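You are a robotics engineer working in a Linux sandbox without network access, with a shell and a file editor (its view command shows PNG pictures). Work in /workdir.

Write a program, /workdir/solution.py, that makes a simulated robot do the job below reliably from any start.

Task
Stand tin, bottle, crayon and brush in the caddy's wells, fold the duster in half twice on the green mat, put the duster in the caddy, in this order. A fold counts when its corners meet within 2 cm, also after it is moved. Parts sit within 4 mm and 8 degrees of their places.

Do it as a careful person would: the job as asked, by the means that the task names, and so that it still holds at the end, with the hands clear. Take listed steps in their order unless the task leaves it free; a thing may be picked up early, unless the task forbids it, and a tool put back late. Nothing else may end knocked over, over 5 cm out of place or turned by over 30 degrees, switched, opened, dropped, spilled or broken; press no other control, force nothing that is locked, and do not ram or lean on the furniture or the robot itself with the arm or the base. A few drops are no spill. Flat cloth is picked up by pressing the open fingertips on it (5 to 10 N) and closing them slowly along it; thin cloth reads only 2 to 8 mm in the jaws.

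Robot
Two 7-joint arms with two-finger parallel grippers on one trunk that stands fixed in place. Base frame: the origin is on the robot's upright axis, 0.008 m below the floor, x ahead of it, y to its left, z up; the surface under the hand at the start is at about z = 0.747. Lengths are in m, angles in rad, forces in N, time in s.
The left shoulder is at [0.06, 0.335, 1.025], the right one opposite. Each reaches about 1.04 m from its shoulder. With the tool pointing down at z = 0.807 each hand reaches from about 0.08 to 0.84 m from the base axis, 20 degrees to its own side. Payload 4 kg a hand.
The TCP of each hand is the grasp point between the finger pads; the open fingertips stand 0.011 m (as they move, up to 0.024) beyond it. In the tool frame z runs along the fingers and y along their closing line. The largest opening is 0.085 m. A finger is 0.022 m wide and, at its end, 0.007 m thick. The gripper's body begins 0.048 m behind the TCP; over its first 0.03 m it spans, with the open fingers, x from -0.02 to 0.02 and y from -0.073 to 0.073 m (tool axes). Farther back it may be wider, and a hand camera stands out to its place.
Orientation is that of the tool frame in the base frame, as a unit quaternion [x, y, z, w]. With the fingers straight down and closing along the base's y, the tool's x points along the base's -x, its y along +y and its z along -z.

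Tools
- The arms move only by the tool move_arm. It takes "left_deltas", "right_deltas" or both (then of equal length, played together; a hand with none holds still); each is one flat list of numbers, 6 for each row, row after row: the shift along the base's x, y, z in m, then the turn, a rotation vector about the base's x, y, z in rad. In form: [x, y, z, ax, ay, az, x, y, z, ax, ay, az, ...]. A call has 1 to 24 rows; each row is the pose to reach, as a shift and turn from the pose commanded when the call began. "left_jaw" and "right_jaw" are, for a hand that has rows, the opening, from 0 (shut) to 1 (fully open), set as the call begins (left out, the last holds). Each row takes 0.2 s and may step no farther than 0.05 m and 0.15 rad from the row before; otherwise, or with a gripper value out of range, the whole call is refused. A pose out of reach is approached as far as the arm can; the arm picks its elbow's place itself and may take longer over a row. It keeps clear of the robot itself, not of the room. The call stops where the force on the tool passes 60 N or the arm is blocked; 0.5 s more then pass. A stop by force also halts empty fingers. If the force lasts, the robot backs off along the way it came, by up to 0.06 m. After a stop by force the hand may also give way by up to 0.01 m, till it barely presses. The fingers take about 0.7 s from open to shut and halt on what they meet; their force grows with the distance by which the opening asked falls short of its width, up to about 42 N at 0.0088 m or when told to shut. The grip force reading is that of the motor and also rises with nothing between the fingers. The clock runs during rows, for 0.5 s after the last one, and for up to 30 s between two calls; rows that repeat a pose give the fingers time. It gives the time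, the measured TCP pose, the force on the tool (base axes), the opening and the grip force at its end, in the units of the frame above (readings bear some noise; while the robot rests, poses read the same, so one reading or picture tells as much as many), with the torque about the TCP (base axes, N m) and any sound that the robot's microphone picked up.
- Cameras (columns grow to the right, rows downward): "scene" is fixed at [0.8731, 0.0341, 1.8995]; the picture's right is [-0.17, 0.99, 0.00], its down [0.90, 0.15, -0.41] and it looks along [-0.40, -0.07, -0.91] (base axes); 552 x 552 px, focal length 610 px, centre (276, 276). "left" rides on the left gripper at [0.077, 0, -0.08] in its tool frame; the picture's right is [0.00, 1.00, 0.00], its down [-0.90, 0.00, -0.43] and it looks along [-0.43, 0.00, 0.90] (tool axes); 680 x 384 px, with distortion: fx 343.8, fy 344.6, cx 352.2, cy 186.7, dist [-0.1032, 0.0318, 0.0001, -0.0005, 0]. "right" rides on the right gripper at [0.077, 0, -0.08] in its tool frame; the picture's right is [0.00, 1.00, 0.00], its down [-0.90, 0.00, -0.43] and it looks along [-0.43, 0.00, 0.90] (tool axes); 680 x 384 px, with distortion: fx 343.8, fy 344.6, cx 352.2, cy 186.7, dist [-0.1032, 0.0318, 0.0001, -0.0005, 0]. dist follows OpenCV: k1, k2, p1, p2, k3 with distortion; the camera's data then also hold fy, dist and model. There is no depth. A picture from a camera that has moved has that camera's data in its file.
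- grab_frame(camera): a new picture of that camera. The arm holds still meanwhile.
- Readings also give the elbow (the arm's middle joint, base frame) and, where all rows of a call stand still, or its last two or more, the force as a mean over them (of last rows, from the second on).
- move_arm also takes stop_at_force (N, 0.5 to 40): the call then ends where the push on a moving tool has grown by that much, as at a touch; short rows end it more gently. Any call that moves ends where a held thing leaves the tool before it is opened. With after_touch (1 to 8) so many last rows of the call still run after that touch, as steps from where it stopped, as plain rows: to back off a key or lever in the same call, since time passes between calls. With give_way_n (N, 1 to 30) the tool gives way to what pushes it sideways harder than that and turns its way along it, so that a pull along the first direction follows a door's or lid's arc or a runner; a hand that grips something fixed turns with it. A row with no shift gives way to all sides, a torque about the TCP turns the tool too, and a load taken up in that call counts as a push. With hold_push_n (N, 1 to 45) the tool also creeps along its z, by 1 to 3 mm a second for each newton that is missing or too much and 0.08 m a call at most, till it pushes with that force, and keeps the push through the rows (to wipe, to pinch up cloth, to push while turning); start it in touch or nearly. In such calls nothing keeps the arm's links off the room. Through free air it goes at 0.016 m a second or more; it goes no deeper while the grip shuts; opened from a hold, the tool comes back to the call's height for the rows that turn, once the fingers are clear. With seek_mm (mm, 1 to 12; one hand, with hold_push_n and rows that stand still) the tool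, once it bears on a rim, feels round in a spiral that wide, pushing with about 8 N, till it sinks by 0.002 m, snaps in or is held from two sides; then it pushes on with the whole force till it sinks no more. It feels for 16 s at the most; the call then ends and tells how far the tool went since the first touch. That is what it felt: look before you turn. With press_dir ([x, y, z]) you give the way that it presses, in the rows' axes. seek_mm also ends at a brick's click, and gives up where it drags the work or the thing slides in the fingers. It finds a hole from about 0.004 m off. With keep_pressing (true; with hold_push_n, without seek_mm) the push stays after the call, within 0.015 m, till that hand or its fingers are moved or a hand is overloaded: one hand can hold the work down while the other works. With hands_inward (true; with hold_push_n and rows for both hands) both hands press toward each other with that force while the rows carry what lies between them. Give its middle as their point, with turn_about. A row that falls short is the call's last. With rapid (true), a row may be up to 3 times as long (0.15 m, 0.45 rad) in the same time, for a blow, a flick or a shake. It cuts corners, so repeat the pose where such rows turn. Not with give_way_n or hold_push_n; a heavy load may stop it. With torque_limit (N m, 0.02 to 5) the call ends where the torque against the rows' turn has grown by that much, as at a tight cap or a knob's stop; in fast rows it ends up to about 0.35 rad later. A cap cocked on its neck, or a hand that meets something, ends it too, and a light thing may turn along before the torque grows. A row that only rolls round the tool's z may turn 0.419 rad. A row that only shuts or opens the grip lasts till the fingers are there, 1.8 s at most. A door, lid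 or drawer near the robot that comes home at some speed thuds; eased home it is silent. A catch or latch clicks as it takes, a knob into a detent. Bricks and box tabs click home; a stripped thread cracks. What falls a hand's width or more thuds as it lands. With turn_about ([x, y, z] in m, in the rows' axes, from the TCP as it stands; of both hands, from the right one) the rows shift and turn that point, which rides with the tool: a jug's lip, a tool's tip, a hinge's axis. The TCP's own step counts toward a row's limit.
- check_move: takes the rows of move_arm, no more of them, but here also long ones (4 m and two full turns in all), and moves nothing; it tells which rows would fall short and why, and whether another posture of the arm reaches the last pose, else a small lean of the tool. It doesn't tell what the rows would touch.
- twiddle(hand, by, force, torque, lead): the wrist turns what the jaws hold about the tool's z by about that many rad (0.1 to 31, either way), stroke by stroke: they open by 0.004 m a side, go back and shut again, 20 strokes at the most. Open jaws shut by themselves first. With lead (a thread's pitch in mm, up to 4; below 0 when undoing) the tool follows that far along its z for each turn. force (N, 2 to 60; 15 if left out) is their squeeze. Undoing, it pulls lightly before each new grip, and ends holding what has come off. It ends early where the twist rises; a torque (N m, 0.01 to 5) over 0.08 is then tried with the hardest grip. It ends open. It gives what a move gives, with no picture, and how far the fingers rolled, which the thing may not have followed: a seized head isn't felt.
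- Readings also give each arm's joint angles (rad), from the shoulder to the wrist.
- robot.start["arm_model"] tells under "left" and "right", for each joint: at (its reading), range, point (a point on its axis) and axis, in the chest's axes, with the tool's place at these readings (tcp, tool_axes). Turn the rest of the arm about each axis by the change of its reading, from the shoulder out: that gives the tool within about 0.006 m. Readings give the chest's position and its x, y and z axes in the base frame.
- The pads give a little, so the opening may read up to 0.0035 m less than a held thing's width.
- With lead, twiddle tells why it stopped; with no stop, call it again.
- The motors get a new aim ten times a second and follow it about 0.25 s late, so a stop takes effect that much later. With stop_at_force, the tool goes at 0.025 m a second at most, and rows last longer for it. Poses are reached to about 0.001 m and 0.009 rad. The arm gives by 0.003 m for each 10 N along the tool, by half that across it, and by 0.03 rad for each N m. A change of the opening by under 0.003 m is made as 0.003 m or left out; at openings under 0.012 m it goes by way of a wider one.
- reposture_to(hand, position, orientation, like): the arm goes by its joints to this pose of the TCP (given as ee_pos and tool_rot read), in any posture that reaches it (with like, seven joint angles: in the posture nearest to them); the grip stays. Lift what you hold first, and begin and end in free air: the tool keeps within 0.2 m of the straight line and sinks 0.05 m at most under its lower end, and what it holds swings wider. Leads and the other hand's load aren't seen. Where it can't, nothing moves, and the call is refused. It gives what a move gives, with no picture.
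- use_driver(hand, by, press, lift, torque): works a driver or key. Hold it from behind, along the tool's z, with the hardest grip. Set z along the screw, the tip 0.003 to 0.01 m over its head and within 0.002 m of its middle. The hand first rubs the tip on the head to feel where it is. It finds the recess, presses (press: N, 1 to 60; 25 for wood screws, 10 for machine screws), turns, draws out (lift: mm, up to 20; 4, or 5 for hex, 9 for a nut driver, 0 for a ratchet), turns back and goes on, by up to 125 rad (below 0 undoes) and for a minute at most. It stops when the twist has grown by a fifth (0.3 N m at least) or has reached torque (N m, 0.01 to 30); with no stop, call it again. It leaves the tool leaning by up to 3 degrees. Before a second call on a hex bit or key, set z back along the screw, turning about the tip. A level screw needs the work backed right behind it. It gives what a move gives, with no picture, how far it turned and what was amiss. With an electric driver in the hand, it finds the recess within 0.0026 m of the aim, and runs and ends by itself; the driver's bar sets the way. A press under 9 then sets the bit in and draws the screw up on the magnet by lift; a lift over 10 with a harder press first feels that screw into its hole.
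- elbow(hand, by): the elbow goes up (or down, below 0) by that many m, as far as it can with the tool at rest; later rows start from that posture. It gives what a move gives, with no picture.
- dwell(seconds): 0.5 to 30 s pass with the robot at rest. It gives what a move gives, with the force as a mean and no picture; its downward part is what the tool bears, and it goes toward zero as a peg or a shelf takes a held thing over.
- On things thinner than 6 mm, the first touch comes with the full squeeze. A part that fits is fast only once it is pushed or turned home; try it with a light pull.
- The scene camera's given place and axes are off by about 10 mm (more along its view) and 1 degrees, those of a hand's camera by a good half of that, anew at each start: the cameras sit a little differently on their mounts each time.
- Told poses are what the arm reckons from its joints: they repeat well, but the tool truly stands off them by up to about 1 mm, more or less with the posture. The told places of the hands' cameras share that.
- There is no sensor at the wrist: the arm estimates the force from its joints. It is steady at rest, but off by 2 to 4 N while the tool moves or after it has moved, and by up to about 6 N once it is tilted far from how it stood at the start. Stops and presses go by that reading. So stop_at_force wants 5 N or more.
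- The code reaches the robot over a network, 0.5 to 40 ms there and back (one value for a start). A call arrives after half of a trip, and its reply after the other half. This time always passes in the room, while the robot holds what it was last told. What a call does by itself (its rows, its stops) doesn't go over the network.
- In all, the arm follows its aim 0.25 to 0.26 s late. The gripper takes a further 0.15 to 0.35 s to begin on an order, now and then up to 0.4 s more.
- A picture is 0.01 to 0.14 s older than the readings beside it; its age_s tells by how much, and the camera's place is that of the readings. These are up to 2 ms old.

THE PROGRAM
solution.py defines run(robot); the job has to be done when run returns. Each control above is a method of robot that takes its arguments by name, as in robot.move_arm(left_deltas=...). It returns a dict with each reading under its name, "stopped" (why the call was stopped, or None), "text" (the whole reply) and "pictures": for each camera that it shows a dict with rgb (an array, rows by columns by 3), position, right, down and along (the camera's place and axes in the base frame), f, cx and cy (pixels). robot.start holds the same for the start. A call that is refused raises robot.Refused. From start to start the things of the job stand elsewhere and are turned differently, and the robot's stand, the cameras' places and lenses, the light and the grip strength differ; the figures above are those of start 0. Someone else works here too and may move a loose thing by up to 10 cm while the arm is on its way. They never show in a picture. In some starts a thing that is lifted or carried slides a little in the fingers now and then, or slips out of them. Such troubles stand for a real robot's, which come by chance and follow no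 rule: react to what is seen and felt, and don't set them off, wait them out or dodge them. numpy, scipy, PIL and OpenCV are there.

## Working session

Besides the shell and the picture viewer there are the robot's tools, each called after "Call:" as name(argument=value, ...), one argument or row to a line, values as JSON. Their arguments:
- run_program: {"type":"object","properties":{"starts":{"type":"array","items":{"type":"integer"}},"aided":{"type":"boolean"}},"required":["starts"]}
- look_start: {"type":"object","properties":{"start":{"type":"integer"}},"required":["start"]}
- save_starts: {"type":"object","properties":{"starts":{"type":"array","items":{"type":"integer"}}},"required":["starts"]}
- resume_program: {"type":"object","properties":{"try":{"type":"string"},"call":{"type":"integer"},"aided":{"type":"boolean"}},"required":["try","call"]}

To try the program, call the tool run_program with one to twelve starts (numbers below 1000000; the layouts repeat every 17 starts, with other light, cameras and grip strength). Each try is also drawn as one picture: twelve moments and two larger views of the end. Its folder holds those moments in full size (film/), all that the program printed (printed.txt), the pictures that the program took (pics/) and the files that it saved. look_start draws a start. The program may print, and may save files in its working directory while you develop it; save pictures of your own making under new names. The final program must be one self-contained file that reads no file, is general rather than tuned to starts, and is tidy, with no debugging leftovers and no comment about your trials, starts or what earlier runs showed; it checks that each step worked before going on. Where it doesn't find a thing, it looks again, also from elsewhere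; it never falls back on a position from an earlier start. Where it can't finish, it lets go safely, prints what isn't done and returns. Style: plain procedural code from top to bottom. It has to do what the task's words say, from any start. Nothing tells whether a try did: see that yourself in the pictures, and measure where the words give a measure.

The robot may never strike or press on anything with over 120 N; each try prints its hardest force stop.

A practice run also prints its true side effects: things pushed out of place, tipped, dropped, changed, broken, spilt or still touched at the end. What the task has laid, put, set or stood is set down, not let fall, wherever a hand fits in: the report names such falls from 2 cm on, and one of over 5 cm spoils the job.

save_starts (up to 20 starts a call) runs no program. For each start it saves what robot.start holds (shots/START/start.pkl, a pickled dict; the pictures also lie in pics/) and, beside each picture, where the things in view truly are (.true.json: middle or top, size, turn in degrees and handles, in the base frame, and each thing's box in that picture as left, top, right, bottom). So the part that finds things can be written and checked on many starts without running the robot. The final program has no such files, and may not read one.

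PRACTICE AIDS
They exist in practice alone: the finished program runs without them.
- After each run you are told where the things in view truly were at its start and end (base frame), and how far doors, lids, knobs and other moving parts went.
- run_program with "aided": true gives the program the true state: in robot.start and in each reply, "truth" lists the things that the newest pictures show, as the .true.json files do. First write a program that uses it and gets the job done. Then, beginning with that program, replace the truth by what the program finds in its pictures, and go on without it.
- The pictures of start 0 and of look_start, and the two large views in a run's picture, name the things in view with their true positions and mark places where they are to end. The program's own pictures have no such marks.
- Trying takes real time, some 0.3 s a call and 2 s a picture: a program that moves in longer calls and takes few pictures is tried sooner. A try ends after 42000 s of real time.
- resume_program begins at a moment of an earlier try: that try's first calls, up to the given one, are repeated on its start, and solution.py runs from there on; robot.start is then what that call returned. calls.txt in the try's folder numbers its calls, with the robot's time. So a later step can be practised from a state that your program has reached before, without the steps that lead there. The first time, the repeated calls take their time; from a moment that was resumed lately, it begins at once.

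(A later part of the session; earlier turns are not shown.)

```bash
cd /workdir && cat dev/g_spread.py dev/h_fold.py
```

```text
# ---------------------------------------------------------------- spreading the duster

def see_closely(hand, spot):
    """The duster's outline round a spot, from above it."""
    yaw = S["work"][2] - SENSE[hand] * np.pi / 2
    travel(hand, *touch_pose(hand, spot - 0.02 * heading(yaw), 0.16), JAW)
    return read_duster([look(hand)], spot, 0.14)


def corner_toward(sight, out):
    """The corner at which the outline reaches farthest along `out`, or None where it ends blunt."""
    farthest = (sight["line"] @ out).max(initial=-1)
    pointed = [corner for corner in sight["corners"] if corner["pointed"] and corner["tip"] @ out > farthest - 0.008 and corner["inward"] @ out < -0.85]
    return max(pointed, key=lambda corner: corner["rating"], default=None)


def blunt_end(sight, out):
    """The middle of the fold at which the outline ends along `out`, and the depth of the flap that such a fold hides."""
    line = sight["line"]
    end = line[line @ out > (line @ out).max() - 0.01]
    return end.mean(0), max(np.ptp(end @ np.cross(UP, out)) / 2 - 0.005, 0.005)


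def untuck(hand, near, depth, out):
    """Roll out a corner that is tucked under, by drawing the cloth back over it and out again."""
    depth = np.clip(depth, 0.015, 0.06)
    behind, way = near - (depth + 0.022) * out, (2 * depth + 0.035) * out
    print('   untuck', hand, near.round(3), round(depth, 3))  # DBG
    travel(hand, *touch_pose(hand, behind, 0.11), 0.0)
    drag({hand: (behind, behind - way)})
    drag({hand: (near - 0.018 * out - way, near - 0.016 * out)})


def uncurl(hand, near, depth, out):
    """Stroke a corner that stands up down, and stiffen it with a pinch along its middle."""
    tip = near + depth * out
    axes = pinch_axes(hand, tip - 0.032 * out, bearing(out))
    print('   uncurl', hand, near.round(3), round(depth, 3))  # DBG
    if axes is not None and travel(hand, *reaching_pose(hand, near - 0.045 * out, 0.11, axes), 0.0):
        move(speed=0.15, **{hand: [tip_pose(near - 0.045 * out, 0.012, axes)]})
        move(speed=0.05, **{hand: [tip_pose(spot, height, axes) for spot, height in (
            (near - 0.02 * out, 0.007), (tip - 0.012 * out, 0.004), (tip - 0.012 * out, 0.03))]})
        pinch({hand: (tip - 0.032 * out, axes)})
        unpinch([hand])


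def hang_by_corner(corner):
    """Lift the duster by a corner and lay it across the workplace, so that the opposite corner trails. Gives that corner, or None."""
    work = S["work"]
    direction, end = heading(work[2] + 0.8), placed(work, [0.18, 0.16, 0])
    park("right")
    close = [each for each in see_closely("left", corner["tip"])["corners"] if np.linalg.norm(each["tip"] - corner["tip"]) < 0.035]
    if not close:
        return None
    corner = min(close, key=lambda each: np.linalg.norm(each["tip"] - corner["tip"]))
    ridge, inset = bearing(-corner["inward"]), 0.02 if corner["rating"] > 0.15 else 0.032
    spin, length = wrap(bearing(direction) - ridge), np.sqrt(2) * SIDE - inset - 0.008
    if not take_cloth({"left": (corner["tip"] + inset * corner["inward"], ridge)}, spin, PINCH if corner["rating"] > 0.2 else 0.052):
        return None
    spin = np.clip(wrist_yaw("left") + spin, -2.8, 1.5) - wrist_yaw("left")
    if not lay_out(["left"], spin, end, direction, length):
        return None
    peek()  # DBG
    near = end - length * direction
    for attempt in range(3):
        sight = see_closely("right", near)
        opposite = corner_toward(sight, -direction)
        if opposite or attempt == 2 or sight["area"] < 0.003:
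            print('   kite', opposite and mm([np.linalg.norm(opposite["tip"] - end), opposite["rating"], *opposite["lengths"]]))  # DBG
            return opposite if opposite and np.linalg.norm(opposite["tip"] - end) > length - 0.035 - 0.035 * (opposite["rating"] > 0.3) else None
        near, depth = blunt_end(sight, -direction)
        untuck("right", near, depth, -direction)


def stretch(opposite):
    """With one corner in the left hand, take the hem by the opposite corner and lay the duster down between them."""
    work = S["work"]
    side = int(opposite["lengths"][0] < min(0.09, opposite["lengths"][1]))
    hem = opposite["sides"][side]
    across = unit(opposite["inward"] - (opposite["inward"] @ hem) * hem)
    spot = opposite["tip"] + np.clip(opposite["lengths"][side] - 0.01, 0.05, 0.08) * hem + 0.022 * across
    spin = wrap(work[2] + np.pi / 2 - bearing(fingertips("left") - spot))
    if take_cloth({"right": (spot, bearing(hem))}, spin):
        lay_out(HANDS, spin, placed(work, [0.14, 0, 0]), heading(work[2]), 0.74 * SIDE, slack=0.014)


def likely_hems(sight, used):
    """The duster's straight edges, first those that most look like a whole hem; the one that faces `used` is where it was last held.

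    Each is given as its direction and two ridges to take it by: on the tip of a corner, else just inside the edge."""
    hems = []
    for ends in straight_edges(sight):
        along, ridges = unit(ends[1] - ends[0]), []
        out = np.cross(along, UP)
        likeness = np.linalg.norm(ends[1] - ends[0]) - 0.15 * (out @ used > 0.9)
        for end, inward in zip(ends, (along, -along)):
            corner = max((each for each in sight["corners"] if np.linalg.norm(each["tip"] - end) < 0.015),
                         key=lambda each: each["rating"], default=dict(rating=0.0))
            likeness += 0.15 * np.sqrt(corner["rating"])
            if corner["rating"] > 0.15:
                ridges.append((corner["tip"] + 0.016 * corner["inward"], bearing(-corner["inward"])))
            else:
                ridges.append((end + 0.045 * inward - 0.028 * out, bearing(along)))
        hems.append((likeness, along, ridges))
    hems.sort(key=lambda hem: -hem[0])
    return [hem[1:] for hem in hems if hem[0] > 0.28]


def hem_grips(hem):
    """The ridges by which each hand takes this hem, the spin that lays it across the robot and the way it then faces; or None."""
    along, (first, second) = hem
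    ridges = dict(zip(hands_for(first[0], second[0]), (first, second)))
    spin = wrap(S["work"][2] + np.pi / 2 - bearing(ridges["left"][0] - ridges["right"][0]))
    if all(pinch_axes(hand, *ridge, spin) is not None for hand, ridge in ridges.items()):
        return ridges, spin, turn(spin * UP) @ np.cross(along, UP)
    return None


def fetch_duster(sight):
    """Lift the duster by any place at which the fingers have room, and lay it on the workplace."""
    spots = level_grid(sight["line"].mean(0), 0.2, 0.015, 0).reshape(-1, 3)
    border = sight["line"][:, :2].astype(np.float32)
    inside = np.array([cv2.pointPolygonTest(border, (float(x), float(y)), True) for x, y, _ in spots])
    for spot in spots[np.argsort(-inside)[:np.sum(inside > 0.012)]]:
        for hand in sorted(HANDS, key=lambda each: np.linalg.norm(spot - SHOULDER[each])):
            for ridge in bearing(spot - SHOULDER[hand]) + np.array([0, 0.8, -0.8]):
                if ground(spot) < CADDY_TOP and pinch_axes(hand, spot, ridge) is not None:
                    print('   fetch', hand)  # DBG
                    park(other_hand(hand))
                    if take_cloth({hand: (spot, ridge)}, 0.0):
                        direction = heading(S["work"][2] + 0.8)
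                        lay_out([hand], 0.0, at_height(S["work"], 0) + 0.19 * direction, direction, 0.28, over=0.14)
                    return


def lay_anew(sight, used, idle, turn_over):
    """Hang the duster up and lay it out again: by a hem if one shows, else by two opposite corners, else by any place.

    `idle` counts the layings that have not opened it further. Gives the way the held edge faces."""
    work = S["work"]
    plan = next(filter(None, map(hem_grips, likely_hems(sight, used))), None) if idle % 3 < 2 else None
    if ground(sight["line"]).any() or not sight["corners"] or idle % 5 == 4:
        fetch_duster(sight)
        used = heading(work[2] + 0.8)
    elif plan:
        ridges, spin, used = plan
        used = -used if turn_over else used
        print('   by hem', 'over' * int(turn_over))  # DBG
        if take_cloth(ridges, spin):
            lay_out(HANDS, spin, at_height(work, 0) + (SIDE / 2 - 0.02) * used, used, SIDE - 0.03, slack=0.01)
    else:
        opposite = hang_by_corner(max(sight["corners"], key=lambda corner: np.sqrt(corner["rating"]) - corner["tip"] @ used))
        used = heading(work[2] + (0.0 if opposite else 0.8))
        if opposite:
            stretch(opposite)
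    put_down()
    return used


def put_down():
    """Lay what the hands still hold of the duster on the workplace, and let go."""
    holding = [hand for hand in HANDS if holds_cloth(hand)]
    height = max((fingertips(hand)[2] - S["table"] for hand in holding), default=0.0)
    if height > 0.035:
        if len(holding) == 1:
            park(other_hand(holding[0]))
        spots = {hand: local(S["work"], fingertips(hand)) for hand in holding}
        middle = np.mean(list(spots.values()), 0)
        way = 1.0 if middle[0] < 0 else -1.0
        move(speed=0.12, **{hand: [reaching_pose(hand, placed(S["work"], spots[hand] - middle + [way * ahead, 0, 0]), level,
                                                 tool_axes(bearing(tool_pose(hand)[1][:, 0])))
                                   for ahead, level in ((-0.45 * height, height), (0.45 * height, 0.012))] for hand in holding})
    if holding:
        unpinch(holding)


def diagonals(sight):
    """The four directions in which the corners of a nearly open duster should point, anticlockwise."""
    angle = np.radians(cv2.minAreaRect((1000 * sight["line"][:, :2]).astype(np.float32))[2])
    return [heading(angle + np.pi / 4 + quarter * np.pi / 2) for quarter in range(4)]


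def dog_ear(sight, out):
    """For the corner of the nearly open duster that should point along `out`: where it is folded, how deep, and the way it unfolds."""
    line = sight["line"]
    line = line[np.linalg.norm(line - line[np.argmax(line @ out)], axis=1) < 0.12]
    frame = [0, 0, bearing(out) - np.pi / 4]
    square = placed(frame, local(frame, line).max(0))
    gaps = np.linalg.norm(line - square, axis=1)
    near = line[gaps < gaps.min() + 0.004].mean(0)
    return near, gaps.min(), unit((square - near) * [1, 1, 0] + 0.01 * out)


def pull_flat(ways):
    """Draw two opposite corners apart, each from a start to an end."""
    ways = dict(zip(hands_for(ways[0][0], ways[1][0]), ways))
    travel_both({hand: touch_pose(hand, ways[hand][0], 0.12) for hand in HANDS}, 0.0)
    drag(ways)


def spread_duster(centre):
    """Get the duster to lie open and flat on the mat. Gives its four corners, anticlockwise."""
    used, largest, idle, shares = np.zeros(3), 0.0, 0, []
    for round_ in range(40):
        sight = see_duster(centre)
        centre, outs, share = sight["line"].mean(0), diagonals(sight), sight["area"] / SIDE ** 2
        corners = [corner_toward(sight, out) for out in outs]
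        ears = [dog_ear(sight, out) for out in outs]
        tips = np.array([corner["tip"] if corner else near + depth * out for corner, (near, depth, out) in zip(corners, ears)])
        heights = [end_height(sight["views"], ear[0], out) for ear, out in zip(ears, outs)]
        sides = np.linalg.norm(tips - np.roll(tips, 1, 0), axis=1)
        spans = np.linalg.norm(tips[:2] - tips[2:], axis=1)
        lenience = 0.0003 * np.clip(round_ - 8, 0, 15)
        curls = [k for k in range(4) if heights[k] > 0.008 + lenience]
        tucks = [k for k in range(4) if not corners[k] and ears[k][1] > 0.01 and k not in curls]
        nearly = share > 0.8 and max(ear[1] for ear in ears) < 0.06 and sight["clear"].all()
        print('ROUND', round_, S["now"]["time"], 'area %.2f' % share, ''.join(str(int(bool(c))) for c in corners), 'h', mm(heights), 'depth', mm([e[1] for e in ears]), mm(sides), mm(spans))  # DBG
        if nearly and not curls + tucks and share > 0.96 - 4 * lenience and sides.min() > SIDE - 0.007 - lenience and np.ptp(spans) < 0.008 + lenience:
            return tips
        shares.append(share)
        if not nearly or len(shares) > 2 and share < max(shares[:-2]) + 0.01 and (tucks or len(shares) > 4 or share < 0.96):
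            idle, largest = (0, share) if share > min(largest + 0.03, 0.8) else (idle + 1, share if idle % 3 == 2 else largest)
            used = lay_anew(sight, used, idle, turn_over=nearly and bool(tucks))
            centre, shares = at_height(S["work"], 0), []
        elif curls + tucks and len(shares) % 2 == 0:
            for k in curls + tucks:
                hand = min(hands_for(tips[k], centre), key=lambda each: k in curls and pinch_axes(each, tips[k] - 0.02 * outs[k], bearing(outs[k])) is None)
                park(other_hand(hand))
                (uncurl if k in curls else untuck)(hand, *ears[k])
        else:
            ways = [(near - 0.65 * depth * unfold if k in tucks else tips[k] - 0.021 * outs[k], tips.mean(0) + (SIDE / np.sqrt(2) - 0.019) * outs[k])
                    for k, (near, depth, unfold) in enumerate(ears)]
            for first in np.argsort(spans):
                pull_flat(ways[first::2])
    raise RuntimeError("the duster would not lie flat")


# ---------------------------------------------------------------- folding the duster

def bounds(sight, along):
    """The middle of the smallest rectangle round the outline, that of its axes which is nearest to `along`, and its size along and across that."""
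    angle = np.radians(cv2.minAreaRect((1000 * sight["line"][:, :2]).astype(np.float32))[2])
    frame = [0, 0, bearing(along) + wrap(angle - bearing(along), np.pi / 2)]
    points = local(frame, sight["line"])
    return placed(frame, (points.min(0) + points.max(0)) / 2), heading(frame[2]), np.ptp(points, axis=0)[:2]


def fold_once(tips):
    """Lift the open duster by its middle line, so that its halves hang together, and lay them down as one.

    It is laid askew, so that both hands get at the other middle line too."""
    aside = np.clip(0.11 - S["work"][1], 0, MAT_HALF[1] - 0.19 - local(S["mat"], S["work"])[1])
    centre = placed(S["work"], [-0.015, aside, 0])
    middles = (tips + np.roll(tips, 1, 0)) / 2
    k = np.argmax(local(S["work"], middles)[:, 1])
    line = middles[k] - middles[k - 2]
    along, direction = unit(line + np.cross(UP, middles[k - 1] - middles[k - 3])), -heading(bearing(centre + [0.2, 0, 0]) + 0.9)
    spin = wrap(bearing(direction) - np.pi / 2 - bearing(along))
    ridges = {hand: (tips.mean(0) - SENSE[hand] * (line @ along / 2 - 0.035) * along, bearing(along)) for hand in HANDS}
    if not (take_cloth(ridges, spin) and lay_out(HANDS, spin, centre + 0.06 * direction, direction, SIDE / 2 - 0.02, roll=0.45)):
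        return None
    release(HANDS, 0.045 * direction)
    sight = see_duster(centre)
    middle, along, size = bounds(sight, direction)
    print('FOLD1', size.round(3), 'area %.3f' % (sight["area"] / SIDE ** 2), gaps())  # DBG
    return (sight, along) if np.hypot(2 * size[0] - SIDE, size[1] - SIDE) < 0.03 and sight["area"] > 0.46 * SIDE ** 2 else None


def farthest(line, out):
    """The tip of an outline along `out`; where two layers end a little apart, the point between their tips."""
    return np.mean([line[np.argmax(line @ heading(bearing(out) + aside))] for aside in (-0.5, 0.5)], 0)


def make_room(hand, away, height=0.004):
    """Lean a hand that holds the cloth out of the other's way."""
    axes = turn(0.6 * np.cross(UP, away)) @ tool_axes(split_turn(tool_pose(hand)[1])[0])
    go(hand, *reaching_pose(hand, fingertips(hand), height, axes), wait=1)


def gather_corner(hand, tip, out, deepest, spin, either_way=False):
    """Take all layers of the corner that points along `out`, with the fingers starting on the bare mat beside it.

    Gives how far behind the tip they hold it, or None."""
    axes = pinch_axes(hand, tip - deepest * out, bearing(out), spin, JAW, either_way)
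    if axes is None or not travel(hand, *reaching_pose(hand, tip - deepest * out - 0.015 * axes[:, 0], 0.11, axes), JAW):
        return None
    line = read_duster([look(hand)], tip, 0.09)["line"]
    depths, across = (line @ out).max(initial=0) - line @ out, line @ np.cross(UP, out)
    for inset in np.arange(deepest, 0.008, -0.001) if len(line) else []:
        swept = across[depths < inset + 0.012]
        if np.ptp(swept) < JAW - 0.005:
            spot = ((line @ out).max() - inset) * out + (swept.max() + swept.min()) / 2 * np.cross(UP, out)
            print('   gather', round(inset, 3), round(np.ptp(swept), 3))  # DBG
            return inset if pinch({hand: (spot, axes)}, np.clip(np.ptp(swept) + 0.01, 0.062, JAW)) else None
    return None


def lay_corner(hand, out, inset, following):
    """Lay the corner that the hand holds on the one that lies before it; the hands in `following` keep the cloth slack."""
    aside = heading(bearing(out) - SENSE[hand] * np.pi / 4)
    for height, short in ((0.035, 0.014), (0.012, 0.002)):
        line = read_duster([look(hand)], fingertips(hand) + 0.05 * out, 0.09)["line"]
        if not len(line):
            return False
        goal = farthest(line, out) - (inset + short) * out - SENSE[hand] * S['v']['bias'] * len(following) * np.cross(UP, out)
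        poses = {hand: [reaching_pose(hand, goal, height, tool_axes(bearing(out)))]}
        for each in following:
            poses.update(standing([each], at_height(goal - 0.088 * aside, height + 0.008) - fingertips(each)))
        move(speed=0.06, wait=1, **poses)
    held = holds_cloth(hand)
    unpinch([hand], 0.004, S['v']['fold'] if hand == 'left' else 'P44', out)
    return held


def fold_again(sight, crease):
    """Hang the halved duster up by one end, lay half of it down, and bring the held corners back onto the lying ones.

    Gives the tip at which the four corners meet and the way it points, or None."""
    centre = at_height(S["work"], 0)
    end, direction = np.cross(UP, crease), heading(bearing(centre + [0.2, 0, 0]))
    spin, insets = wrap(bearing(direction) - bearing(end)), {"left": S['v']['inset'], "right": 0.012}
    for hand in HANDS:
        out = unit(end + SENSE[hand] * crease)
        insets[hand] = gather_corner(hand, farthest(sight["line"], out), out, insets[hand], spin)
        if not insets[hand]:
            return None
        if hand == "left":
            make_room(hand, -crease)
    slack = np.linalg.norm((fingertips("left") - fingertips("right"))[:2]) - (SIDE / 2 - np.sqrt(2) * sum(insets.values()) - 0.015)
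    if not hang_up(HANDS, spin, centre + 0.17 * direction, SIDE - 0.01, slack):
        return None
    peek()  # DBG
    for marks in ([(0.15, SIDE - 0.04), (0.09, SIDE - 0.07), (-0.13, 0.10)], [(-0.05, 0.10), (-0.01, 0.065)]):
        if not carry_cloth(HANDS, [(centre + ahead * direction, height, 0.0, 0.0) for ahead, height in marks], speed=0.1, wait=2):
            return None
    peek()  # DBG
    first = S['v']['first']
    make_room(other_hand(first), SENSE[first] * np.cross(UP, direction), 0.065)
    for hand, following in ((first, [other_hand(first)]), (other_hand(first), [])):
        if not lay_corner(hand, heading(bearing(direction) - SENSE[hand] * np.pi / 4), insets[hand], following):
            return None
        park(first)
    sight = see_duster(centre)
    middle, along, size = bounds(sight, direction)
    print('FOLD2', size.round(3), 'area %.3f' % (sight["area"] / SIDE ** 2), gaps())  # DBG
    out = unit(along + np.cross(UP, along))
    print('   own', own(out))  # DBG
    return (farthest(sight["line"], out), out) if np.abs(size - SIDE / 2).max() < 0.018 else None


def stow_duster(tip, out):
    """Take the folded duster by its four loose corners, and lay it across the caddy's tray. Tells whether it lies there as it was folded."""
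    check_caddy([0, 0, CADDY_TOP])
    direction = max((heading(S["caddy"][2] + np.pi / 2 + side * np.pi / 4) for side in (-1, 1)), key=lambda each: -each[1] - 0.3 * each[0])
    spin, length = wrap(bearing(direction) - bearing(out)), SIDE / np.sqrt(2) - 0.035
    if S['v']['square']:
        if not gather_corner("right", tip, out, S['v']['deep'], spin, True):
            return False
        unpinch(["right"], 0.003, S['v']['square'], out)
        look('right'); print('SQUARED', own(out))
    if not (gather_corner("right", tip, out, S['v']['deep'], spin, True)
            and lay_out(["right"], spin, placed(S["caddy"], TRAY) + 0.07 * direction, direction, length, floor=TRAY_FLOOR + 0.004,
                        over=0.09 * (np.cos(S["caddy"][2] - S["work"][2]) > 0.4))):
        return False
    look('right'); print('HELD', opening('right'), own(direction))  # DBG
    unpinch(["right"], TRAY_FLOOR + 0.004, S['v']['stow'], direction)
    sight = see_duster(placed(S["caddy"], TRAY))
    size, reach = bounds(sight, direction)[2], np.abs(local(S["caddy"], sight["line"]) - TRAY)[:, :2].max()
    print('STOWED', size.round(3), 'area %.3f' % (sight["area"] / SIDE ** 2), gaps(), round(reach, 3))  # DBG
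    print('   own', own(direction))  # DBG
    return np.abs(size - SIDE / 2).max() < 0.025 and reach < TRAY_HALF + 0.008
```

```bash
cd /workdir && cat dev/e_sight.py dev/x_dbg.py dev/y6.py dev/z_run.py
```

```text
# ---------------------------------------------------------------- seeing the duster

def choose_workplace():
    """The frame of the square on which the duster is spread: on the mat, clear of the caddy and before the robot."""
    rim = local(S["mat"], placed(S["caddy"], outline(*CADDY_HALF, 0, 0, 0.01)[0]))
    ahead = max(-MAT_HALF[0] + 0.045 + SIDE / 2, local(S["mat"], [0.52, 0.05, 0])[0])
    aside = np.clip(local(S["mat"], [0.5, 0.02, 0])[1], rim[:, 1].max() + 0.06 + SIDE / 2, MAT_HALF[1] - 0.04 - SIDE / 2)
    S["work"] = np.r_[placed(S["mat"], [ahead, aside, 0])[:2], S["mat"][2]]


def duster_outline(views, centre, half):
    """The duster's outline as points 2 mm apart, anticlockwise, and for each whether the mat shows beside it."""
    grid = level_grid(centre, half, 0.001, 0.001)
    cloth, seen = True, False
    for view in views:
        pixels = project(view, grid)
        shows = sample(unhidden(view), pixels) > 0.99
        cloth, seen = cloth & ((sample(colours(view)["cloth"], pixels) > 0.6) | ~shows), seen | shows
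    seen &= (np.abs(local(S["mat"], grid)[..., :2]) < MAT_HALF - 0.004).all(-1)
    patch = largest_patch(cv2.morphologyEx((cloth & seen).astype(np.uint8), cv2.MORPH_OPEN, np.ones((3, 3))))
    if patch.sum() < 800:
        return np.zeros((0, 3)), np.zeros(0, bool)
    column, row = max(cv2.findContours(patch.astype(np.uint8), cv2.RETR_EXTERNAL, cv2.CHAIN_APPROX_NONE)[0], key=len)[:, 0].T
    line = ndimage.gaussian_filter1d(grid[row, column], 1.5, axis=0, mode="wrap")
    run = np.cumsum(np.linalg.norm(line - np.roll(line, 1, 0), axis=1))
    picks = np.searchsorted(run, np.arange(0, run[-1], 0.002))
    return line[picks], cv2.erode(seen.astype(np.uint8), np.ones((5, 5)), borderValue=0)[row, column][picks] > 0


def fit_line(points):
    """A point on the line through these points, its direction along them and how far they stray from it."""
    middle = points.mean(0)
    along = np.linalg.svd(points - middle, full_matrices=False)[2][0]
    along = along * np.sign(along @ (points[-1] - points[0]))
    return middle, along, np.cross(points - middle, along)[:, 2].std()


def find_corners(views, line, clear):
    """The pointed places of an outline, each with its tip, its two sides and how much it looks like a flat corner (0 to 1)."""
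    if len(line) < 50:
        return []
    back, ahead = unit(np.roll(line, 12, 0) - line), unit(np.roll(line, -12, 0) - line)
    angles = np.arctan2(np.cross(ahead, back)[:, 2], (ahead * back).sum(1)) % (2 * np.pi)
    corners = []
    for i in np.flatnonzero((angles < 2.45) & (angles == ndimage.minimum_filter1d(angles, 21, mode="wrap")) & clear):
        arms = [np.take(line, i + way * np.arange(3, min(160, len(line) // 2)), axis=0, mode="wrap") for way in (1, -1)]
        (first, along, stray), (second, other, other_stray) = [fit_line(arm[:17]) for arm in arms]
        angle = np.arctan2(np.cross(along, other)[2], along @ other)
        tip = first + along * np.cross(second - first, other)[2] / max(np.sin(angle), 0.1)
        blunt = np.linalg.norm(tip - line[i])
        tip = tip if blunt < 0.008 else line[i]
        lengths = [next((0.002 * n for n in range(10, len(arm), 3) if fit_line(arm[:n])[2] > 0.0007 + 0.000012 * n), 0.002 * len(arm)) for arm in arms]
        wedge = tip + np.array([a * along + b * other for a in np.arange(0.005, 0.055, 0.0025) for b in np.arange(0.005, 0.06 - a, 0.0025)])
        shades = [sample(cv2.GaussianBlur(contrast_image(view), (0, 0), 1.0), project(view, wedge)) for view in views
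                  if sample(unhidden(view), project(view, wedge)).min() > 0.99]
        uneven = np.mean([np.linalg.norm(shade.std(0)) for shade in shades]) if shades else 3.0
        height = max(end_height(views, tip, -unit(3 * a + b)) for a, b in ((along, other), (other, along)))
        doubt = np.sum(np.square([(angle - np.pi / 2) / 0.15, max(stray, other_stray) / 0.0012, blunt / 0.008, uneven / 4, height / 0.007]))
        corners.append(dict(tip=tip, index=i, sides=(along, other), lengths=lengths, angle=angle, inward=unit(along + other), rating=1 / (1 + doubt),
                            pointed=1.05 < angle < 1.85 and blunt < 0.006))
        corners[-1]["info"] = (np.degrees(angle), 1000 * max(stray, other_stray), 1000 * blunt, uneven, 1000 * height)  # DBG
    return corners


def straight_edges(sight):
    """The long straight stretches of the outline, as (first end, second end) anticlockwise."""
    line = sight["line"]
    for first in range(0, len(line), 3):
        for count in range(min(164, len(line) // 2), 84, -4):
            picks = (first + np.arange(count)) % len(line)
            middle, along, _ = fit_line(line[picks])
            if np.abs(np.cross(line[picks] - middle, along)[:, 2]).max() < 0.006 and sight["clear"][picks].all():
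                yield tuple(middle + along * ((line[end] - middle) @ along) for end in picks[[0, -1]])
                break


def end_height(views, end, out):
    """How high the duster stands where it ends along `out`, from how differently the two cameras see that end."""
    grid = level_grid(end, 0.04, 0.0005, 0.001)
    reaches, slopes = [], []
    for view in views:
        camera = camera_pose(view)[0]
        patch = largest_patch(sample(colours(view)["cloth"], project(view, grid)) > 0.6)
        reaches.append((grid[patch] @ out).max(initial=end @ out))
        slopes.append((end - camera) @ out / (camera[2] - S["table"]))
    return (reaches[0] - reaches[-1]) * (slopes[0] - slopes[-1]) / max((slopes[0] - slopes[-1]) ** 2, 0.1)


def read_duster(views, centre, half):
    line, clear = duster_outline(views, centre, half)
    area = np.cross(line, np.roll(line, -1, 0))[:, 2].sum() / 2
    sight = dict(views=views, line=line, clear=clear, area=area, corners=find_corners(views, line, clear))
    sketch(sight, centre, half)  # DBG
    return sight


def see_duster(centre):
    """Look down on the duster from both sides, with both hands empty."""
    for _ in range(3):
        poses = {}
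        for hand in HANDS:
            yaw = S["work"][2] - SENSE[hand] * np.pi / 2
            place = at_height(centre, 0.35) + 0.14 * heading(yaw)
            poses[hand] = (place, reaching(hand, place, tool_axes(yaw)))
        travel_both(poses, JAW)
        sight = read_duster([look(hand) for hand in HANDS], centre, 0.36)
        if sight["area"] > 0.008 and np.linalg.norm((sight["line"].mean(0) - centre)[:2]) < 0.13:
            S["heap"] = np.zeros((0, 3))
            return sight
        if sight["area"] <= 0.008:
            note_duster(survey("left"))
        centre = (sight["line"] if sight["area"] > 0.008 else np.vstack([S["heap"], centre])).mean(0)
    raise RuntimeError("the duster was not found")


import pickle, time, sys
PICS = []
NAMES = {'tin': 'wax tin', 'bottle': 'oil bottle', 'crayon': 'filler crayon', 'brush': 'buffing brush'}
np.set_printoptions(suppress=True, linewidth=200)
def keep(view, reply):
    f = sys._getframe(2); tags = []
    while f is not None and len(tags) < 3: tags.append(f.f_code.co_name); f = f.f_back
    PICS.append(dict(view, truth=reply.get('truth'), tag='<'.join(tags), t=S['now']['time'], S={k: (dict(v) if isinstance(v, dict) else v) for k, v in S.items() if k not in ('robot', 'now', 'truth')}))
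    for t in reply.get('truth') or []:
        S.setdefault('truth', {})[t['name'] + ('' if 'centre' in t else ' top')] = t
def tr(name, key=None):
    t = S.get('truth', {}).get(NAMES.get(name, name))
    if t is None: return np.nan if key else ''
    return np.array(t[key]) if key else ' '.join(str(t[k]) for k in ('centre', 'yaw', 'tilt', 'own_corners', 'lies_open') if k in t)
def save():
    pickle.dump(PICS, open('pics.pkl', 'wb'))
def say(tag, h):
    n = S['now']
    extra = [l for l in n['text'].split('\n') if not l.startswith(('left_', 'right_', 'time', 'chest', 'left joints', 'right joints'))]
    print(tag, n['time'], h, n[h + '_ee_pos'], 'F', n[h + '_ft_force'], 'w', n[h + '_gripper_width'], 'gf', n[h + '_gripper_force'], 'q', np.round(n[h + '_joint angles'], 1).tolist(), [e[:150] for e in extra] or '')
_print = print
LOG = open('log.txt', 'w')
def print(*a):
    _print('%3d' % len(PICS), *a, file=LOG, flush=True)

MOVES = open('moves.txt', 'w')
def trace(paths):
    n = S['now']
    for h in paths: _print(len(PICS), n['time'], h, n[h + '_ee_pos'], np.round(n[h + '_joint angles'], 1).tolist(), n[h + '_ft_force'], n[h + '_gripper_width'], file=MOVES, flush=True)

def ortho(views, centre, half, n=360):
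    g = level_grid(centre, half, 2 * half / n, 0.001)[:n, :n][::-1, ::-1]
    num = den = 0
    for k, v in enumerate(views):
        px = project(v, g); w = (sample(unhidden(v), px) + 1e-3) * sample(np.ones(v['rgb'].shape[:2]), px) * (1 if k == 0 else 1e-2)
        num = num + sample(v['rgb'], px) * w[..., None]; den = den + w[..., None]
    a = np.ascontiguousarray((num / np.maximum(den, 1e-9)).astype(np.uint8))
    return a, lambda p: (int((centre[1] + half - p[1]) / (2 * half) * n - .5), int((centre[0] + half - p[0]) / (2 * half) * n - .5))
def sketch(s, centre, half):
    if half > .3 and len(s['line']): centre = (s['line'].max(0) + s['line'].min(0)) / 2; half = max(.13, np.ptp(s['line'], axis=0).max() / 2 + .03)
    a, px = ortho(s['views'], centre, half)
    for p in s['line'][::2]: cv2.circle(a, px(p), 0, (0, 255, 255))
    for c in s['corners']: cv2.circle(a, px(c['tip']), 3, (255, 0, 0)); cv2.putText(a, '%d' % (100 * c['rating']), px(c['tip']), 0, .45, (255, 255, 255))
    oc = tr('duster', 'own_corners')
    if np.ndim(oc):
        for p in oc: cv2.drawMarker(a, px(p), (0, 0, 255), cv2.MARKER_CROSS, 7)
        for c in s['corners']:
            if c['rating'] > .08: print('      corner', c['tip'][:2].round(3), 'r %.2f' % c['rating'], np.round(c['info'], 1), np.round(c['lengths'], 2), 'd %.0f' % (1000 * np.linalg.norm(oc - c['tip'], axis=1).min()))
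    print('  duster area %.4f' % s['area'], tr('duster'))
    cv2.putText(a, str(len(PICS)), (3, 14), 0, .5, (255, 255, 255))
    cv2.imwrite('d%03d.png' % len(PICS), a[..., ::-1])
def peek():
    a = look('scene')['rgb']; a = cv2.resize(a[60:500, 80:520], (360, 360), interpolation=cv2.INTER_AREA)
    print('  peek', [opening(h) for h in HANDS], tr('duster'))
    cv2.putText(a, str(len(PICS)), (3, 14), 0, .5, (255, 255, 255)); cv2.imwrite('d%03d.png' % len(PICS), a[..., ::-1])
def resume(robot):
    import glob
    d = min((pickle.load(open(f, 'rb')) for f in glob.glob('/workdir/dev/rp/*.pkl')), key=lambda d: abs(d['t'] - robot.start['time']) / 100 + np.linalg.norm(d['p'] - robot.start['left_ee_pos']))
    S.clear(); S.update(d['S']); S.update(robot=robot, now=robot.start); S.setdefault('grip', {})
def snap(hand, p, half=0.06):
    v = look(hand); c = project(v, p); r = int(half * v['f'] / np.linalg.norm(p - v['position']))
    a = cv2.getRectSubPix(v['rgb'], (2 * r, 2 * r), (float(c[0]), float(c[1]))); a = cv2.resize(a, (360, 360), interpolation=cv2.INTER_CUBIC)
    cv2.putText(a, str(len(PICS)), (3, 14), 0, .5, (255, 255, 255)); cv2.imwrite('d%03d.png' % len(PICS), a[..., ::-1])
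def gaps():
    c = tr('duster', 'own_corners')
    if not np.ndim(c): return ''
    return 'gaps %s z %s' % ([int(1000 * np.linalg.norm(c[i] - c[j])) for i, j in ((0, 1), (2, 3), (1, 2), (3, 0), (0, 2), (1, 3))], (1000 * (c[:, 2] - S['table'])).round())
def mm(a): return np.round(1000 * np.array(a)).astype(int)
def peek():
    v = look('scene'); p = tr('duster', 'centre'); c = project(v, p); r = int(0.22 * v['f'] / np.linalg.norm(p - v['position']))
    a = cv2.getRectSubPix(v['rgb'], (2 * r, 2 * r), (float(c[0]), float(c[1]))); a = cv2.resize(a, (360, 360), interpolation=cv2.INTER_CUBIC)
    print('  peek', [opening(h) for h in HANDS], gaps())
    cv2.putText(a, str(len(PICS)), (3, 14), 0, .5, (255, 255, 255)); cv2.imwrite('d%03d.png' % len(PICS), a[..., ::-1])
def own(out):
    c = tr('duster', 'own_corners')
    return mm(local([*c.mean(0)[:2], bearing(out)], c)).tolist() if np.ndim(c) else ''


def run(robot):
    S.clear()
    S.update(robot=robot, now=robot.start, table=TABLE_GUESS, poses={}, grip={},
             mount={camera: np.zeros(6) for camera in HANDS + ("scene",)})
    try:
        if robot.start['time'] > 1:
            resume(robot)
            centre = at_height(S["work"], 0)
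        else:
            learn_bench()
            for name in THINGS:
                stand_thing(name)
            choose_workplace()
            centre = S["heap"].mean(0) if len(S["heap"]) else at_height(S["work"], 0)
        print('CLOTH', S["work"].round(3))
        rng = np.random.default_rng(int(1e5 * S["work"][0]))
        while S["now"]["time"] < 1500:
            pick = lambda *a: a[rng.integers(len(a))]
            S['v'] = dict(first=pick(*HANDS), bias=0.005, fold=pick('P44', 'P22', 'N', 'T'), stow=pick('P44', 'P22', 'N', 'T'), inset=pick(0.014, 0.022), deep=pick(0.016, 0.028), square=pick('', '', 'P22', 'N', 'T'))
            tips = spread_duster(centre)
            print('VARIANT', S['v'])
            half = fold_once(tips)
            quarter = half and fold_again(*half)
            done = quarter and stow_duster(*quarter)
            print('CYCLE', bool(half), bool(quarter), bool(done))
            put_down()
            centre = placed(S["caddy"], TRAY) if done else at_height(S["work"], 0)
    except Exception as e:
        import traceback; traceback.print_exc(file=LOG)
        print('FAILED', e); _print('FAILED', e)
    finally:
        save()


def run(robot):
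    S.clear()
    S.update(robot=robot, now=robot.start, table=TABLE_GUESS, poses={}, grip={},
             mount={camera: np.zeros(6) for camera in HANDS + ("scene",)})
    try:
        learn_bench()
        for name in THINGS:
            stand_thing(name)
        choose_workplace()
        print('CLOTH', S["work"].round(3))
        tips = spread_duster(S["heap"].mean(0) if len(S["heap"]) else at_height(S["work"], 0))
        print('FLAT', S["now"]["time"])
        half = fold_once(tips)
        quarter = half and fold_again(*half)
        if quarter:
            check_caddy([0, 0, CADDY_TOP])
            stow_duster(*quarter)
    except RuntimeError as e:
        print('FAILED', e); _print('FAILED', e)
    finally:
        save()
```

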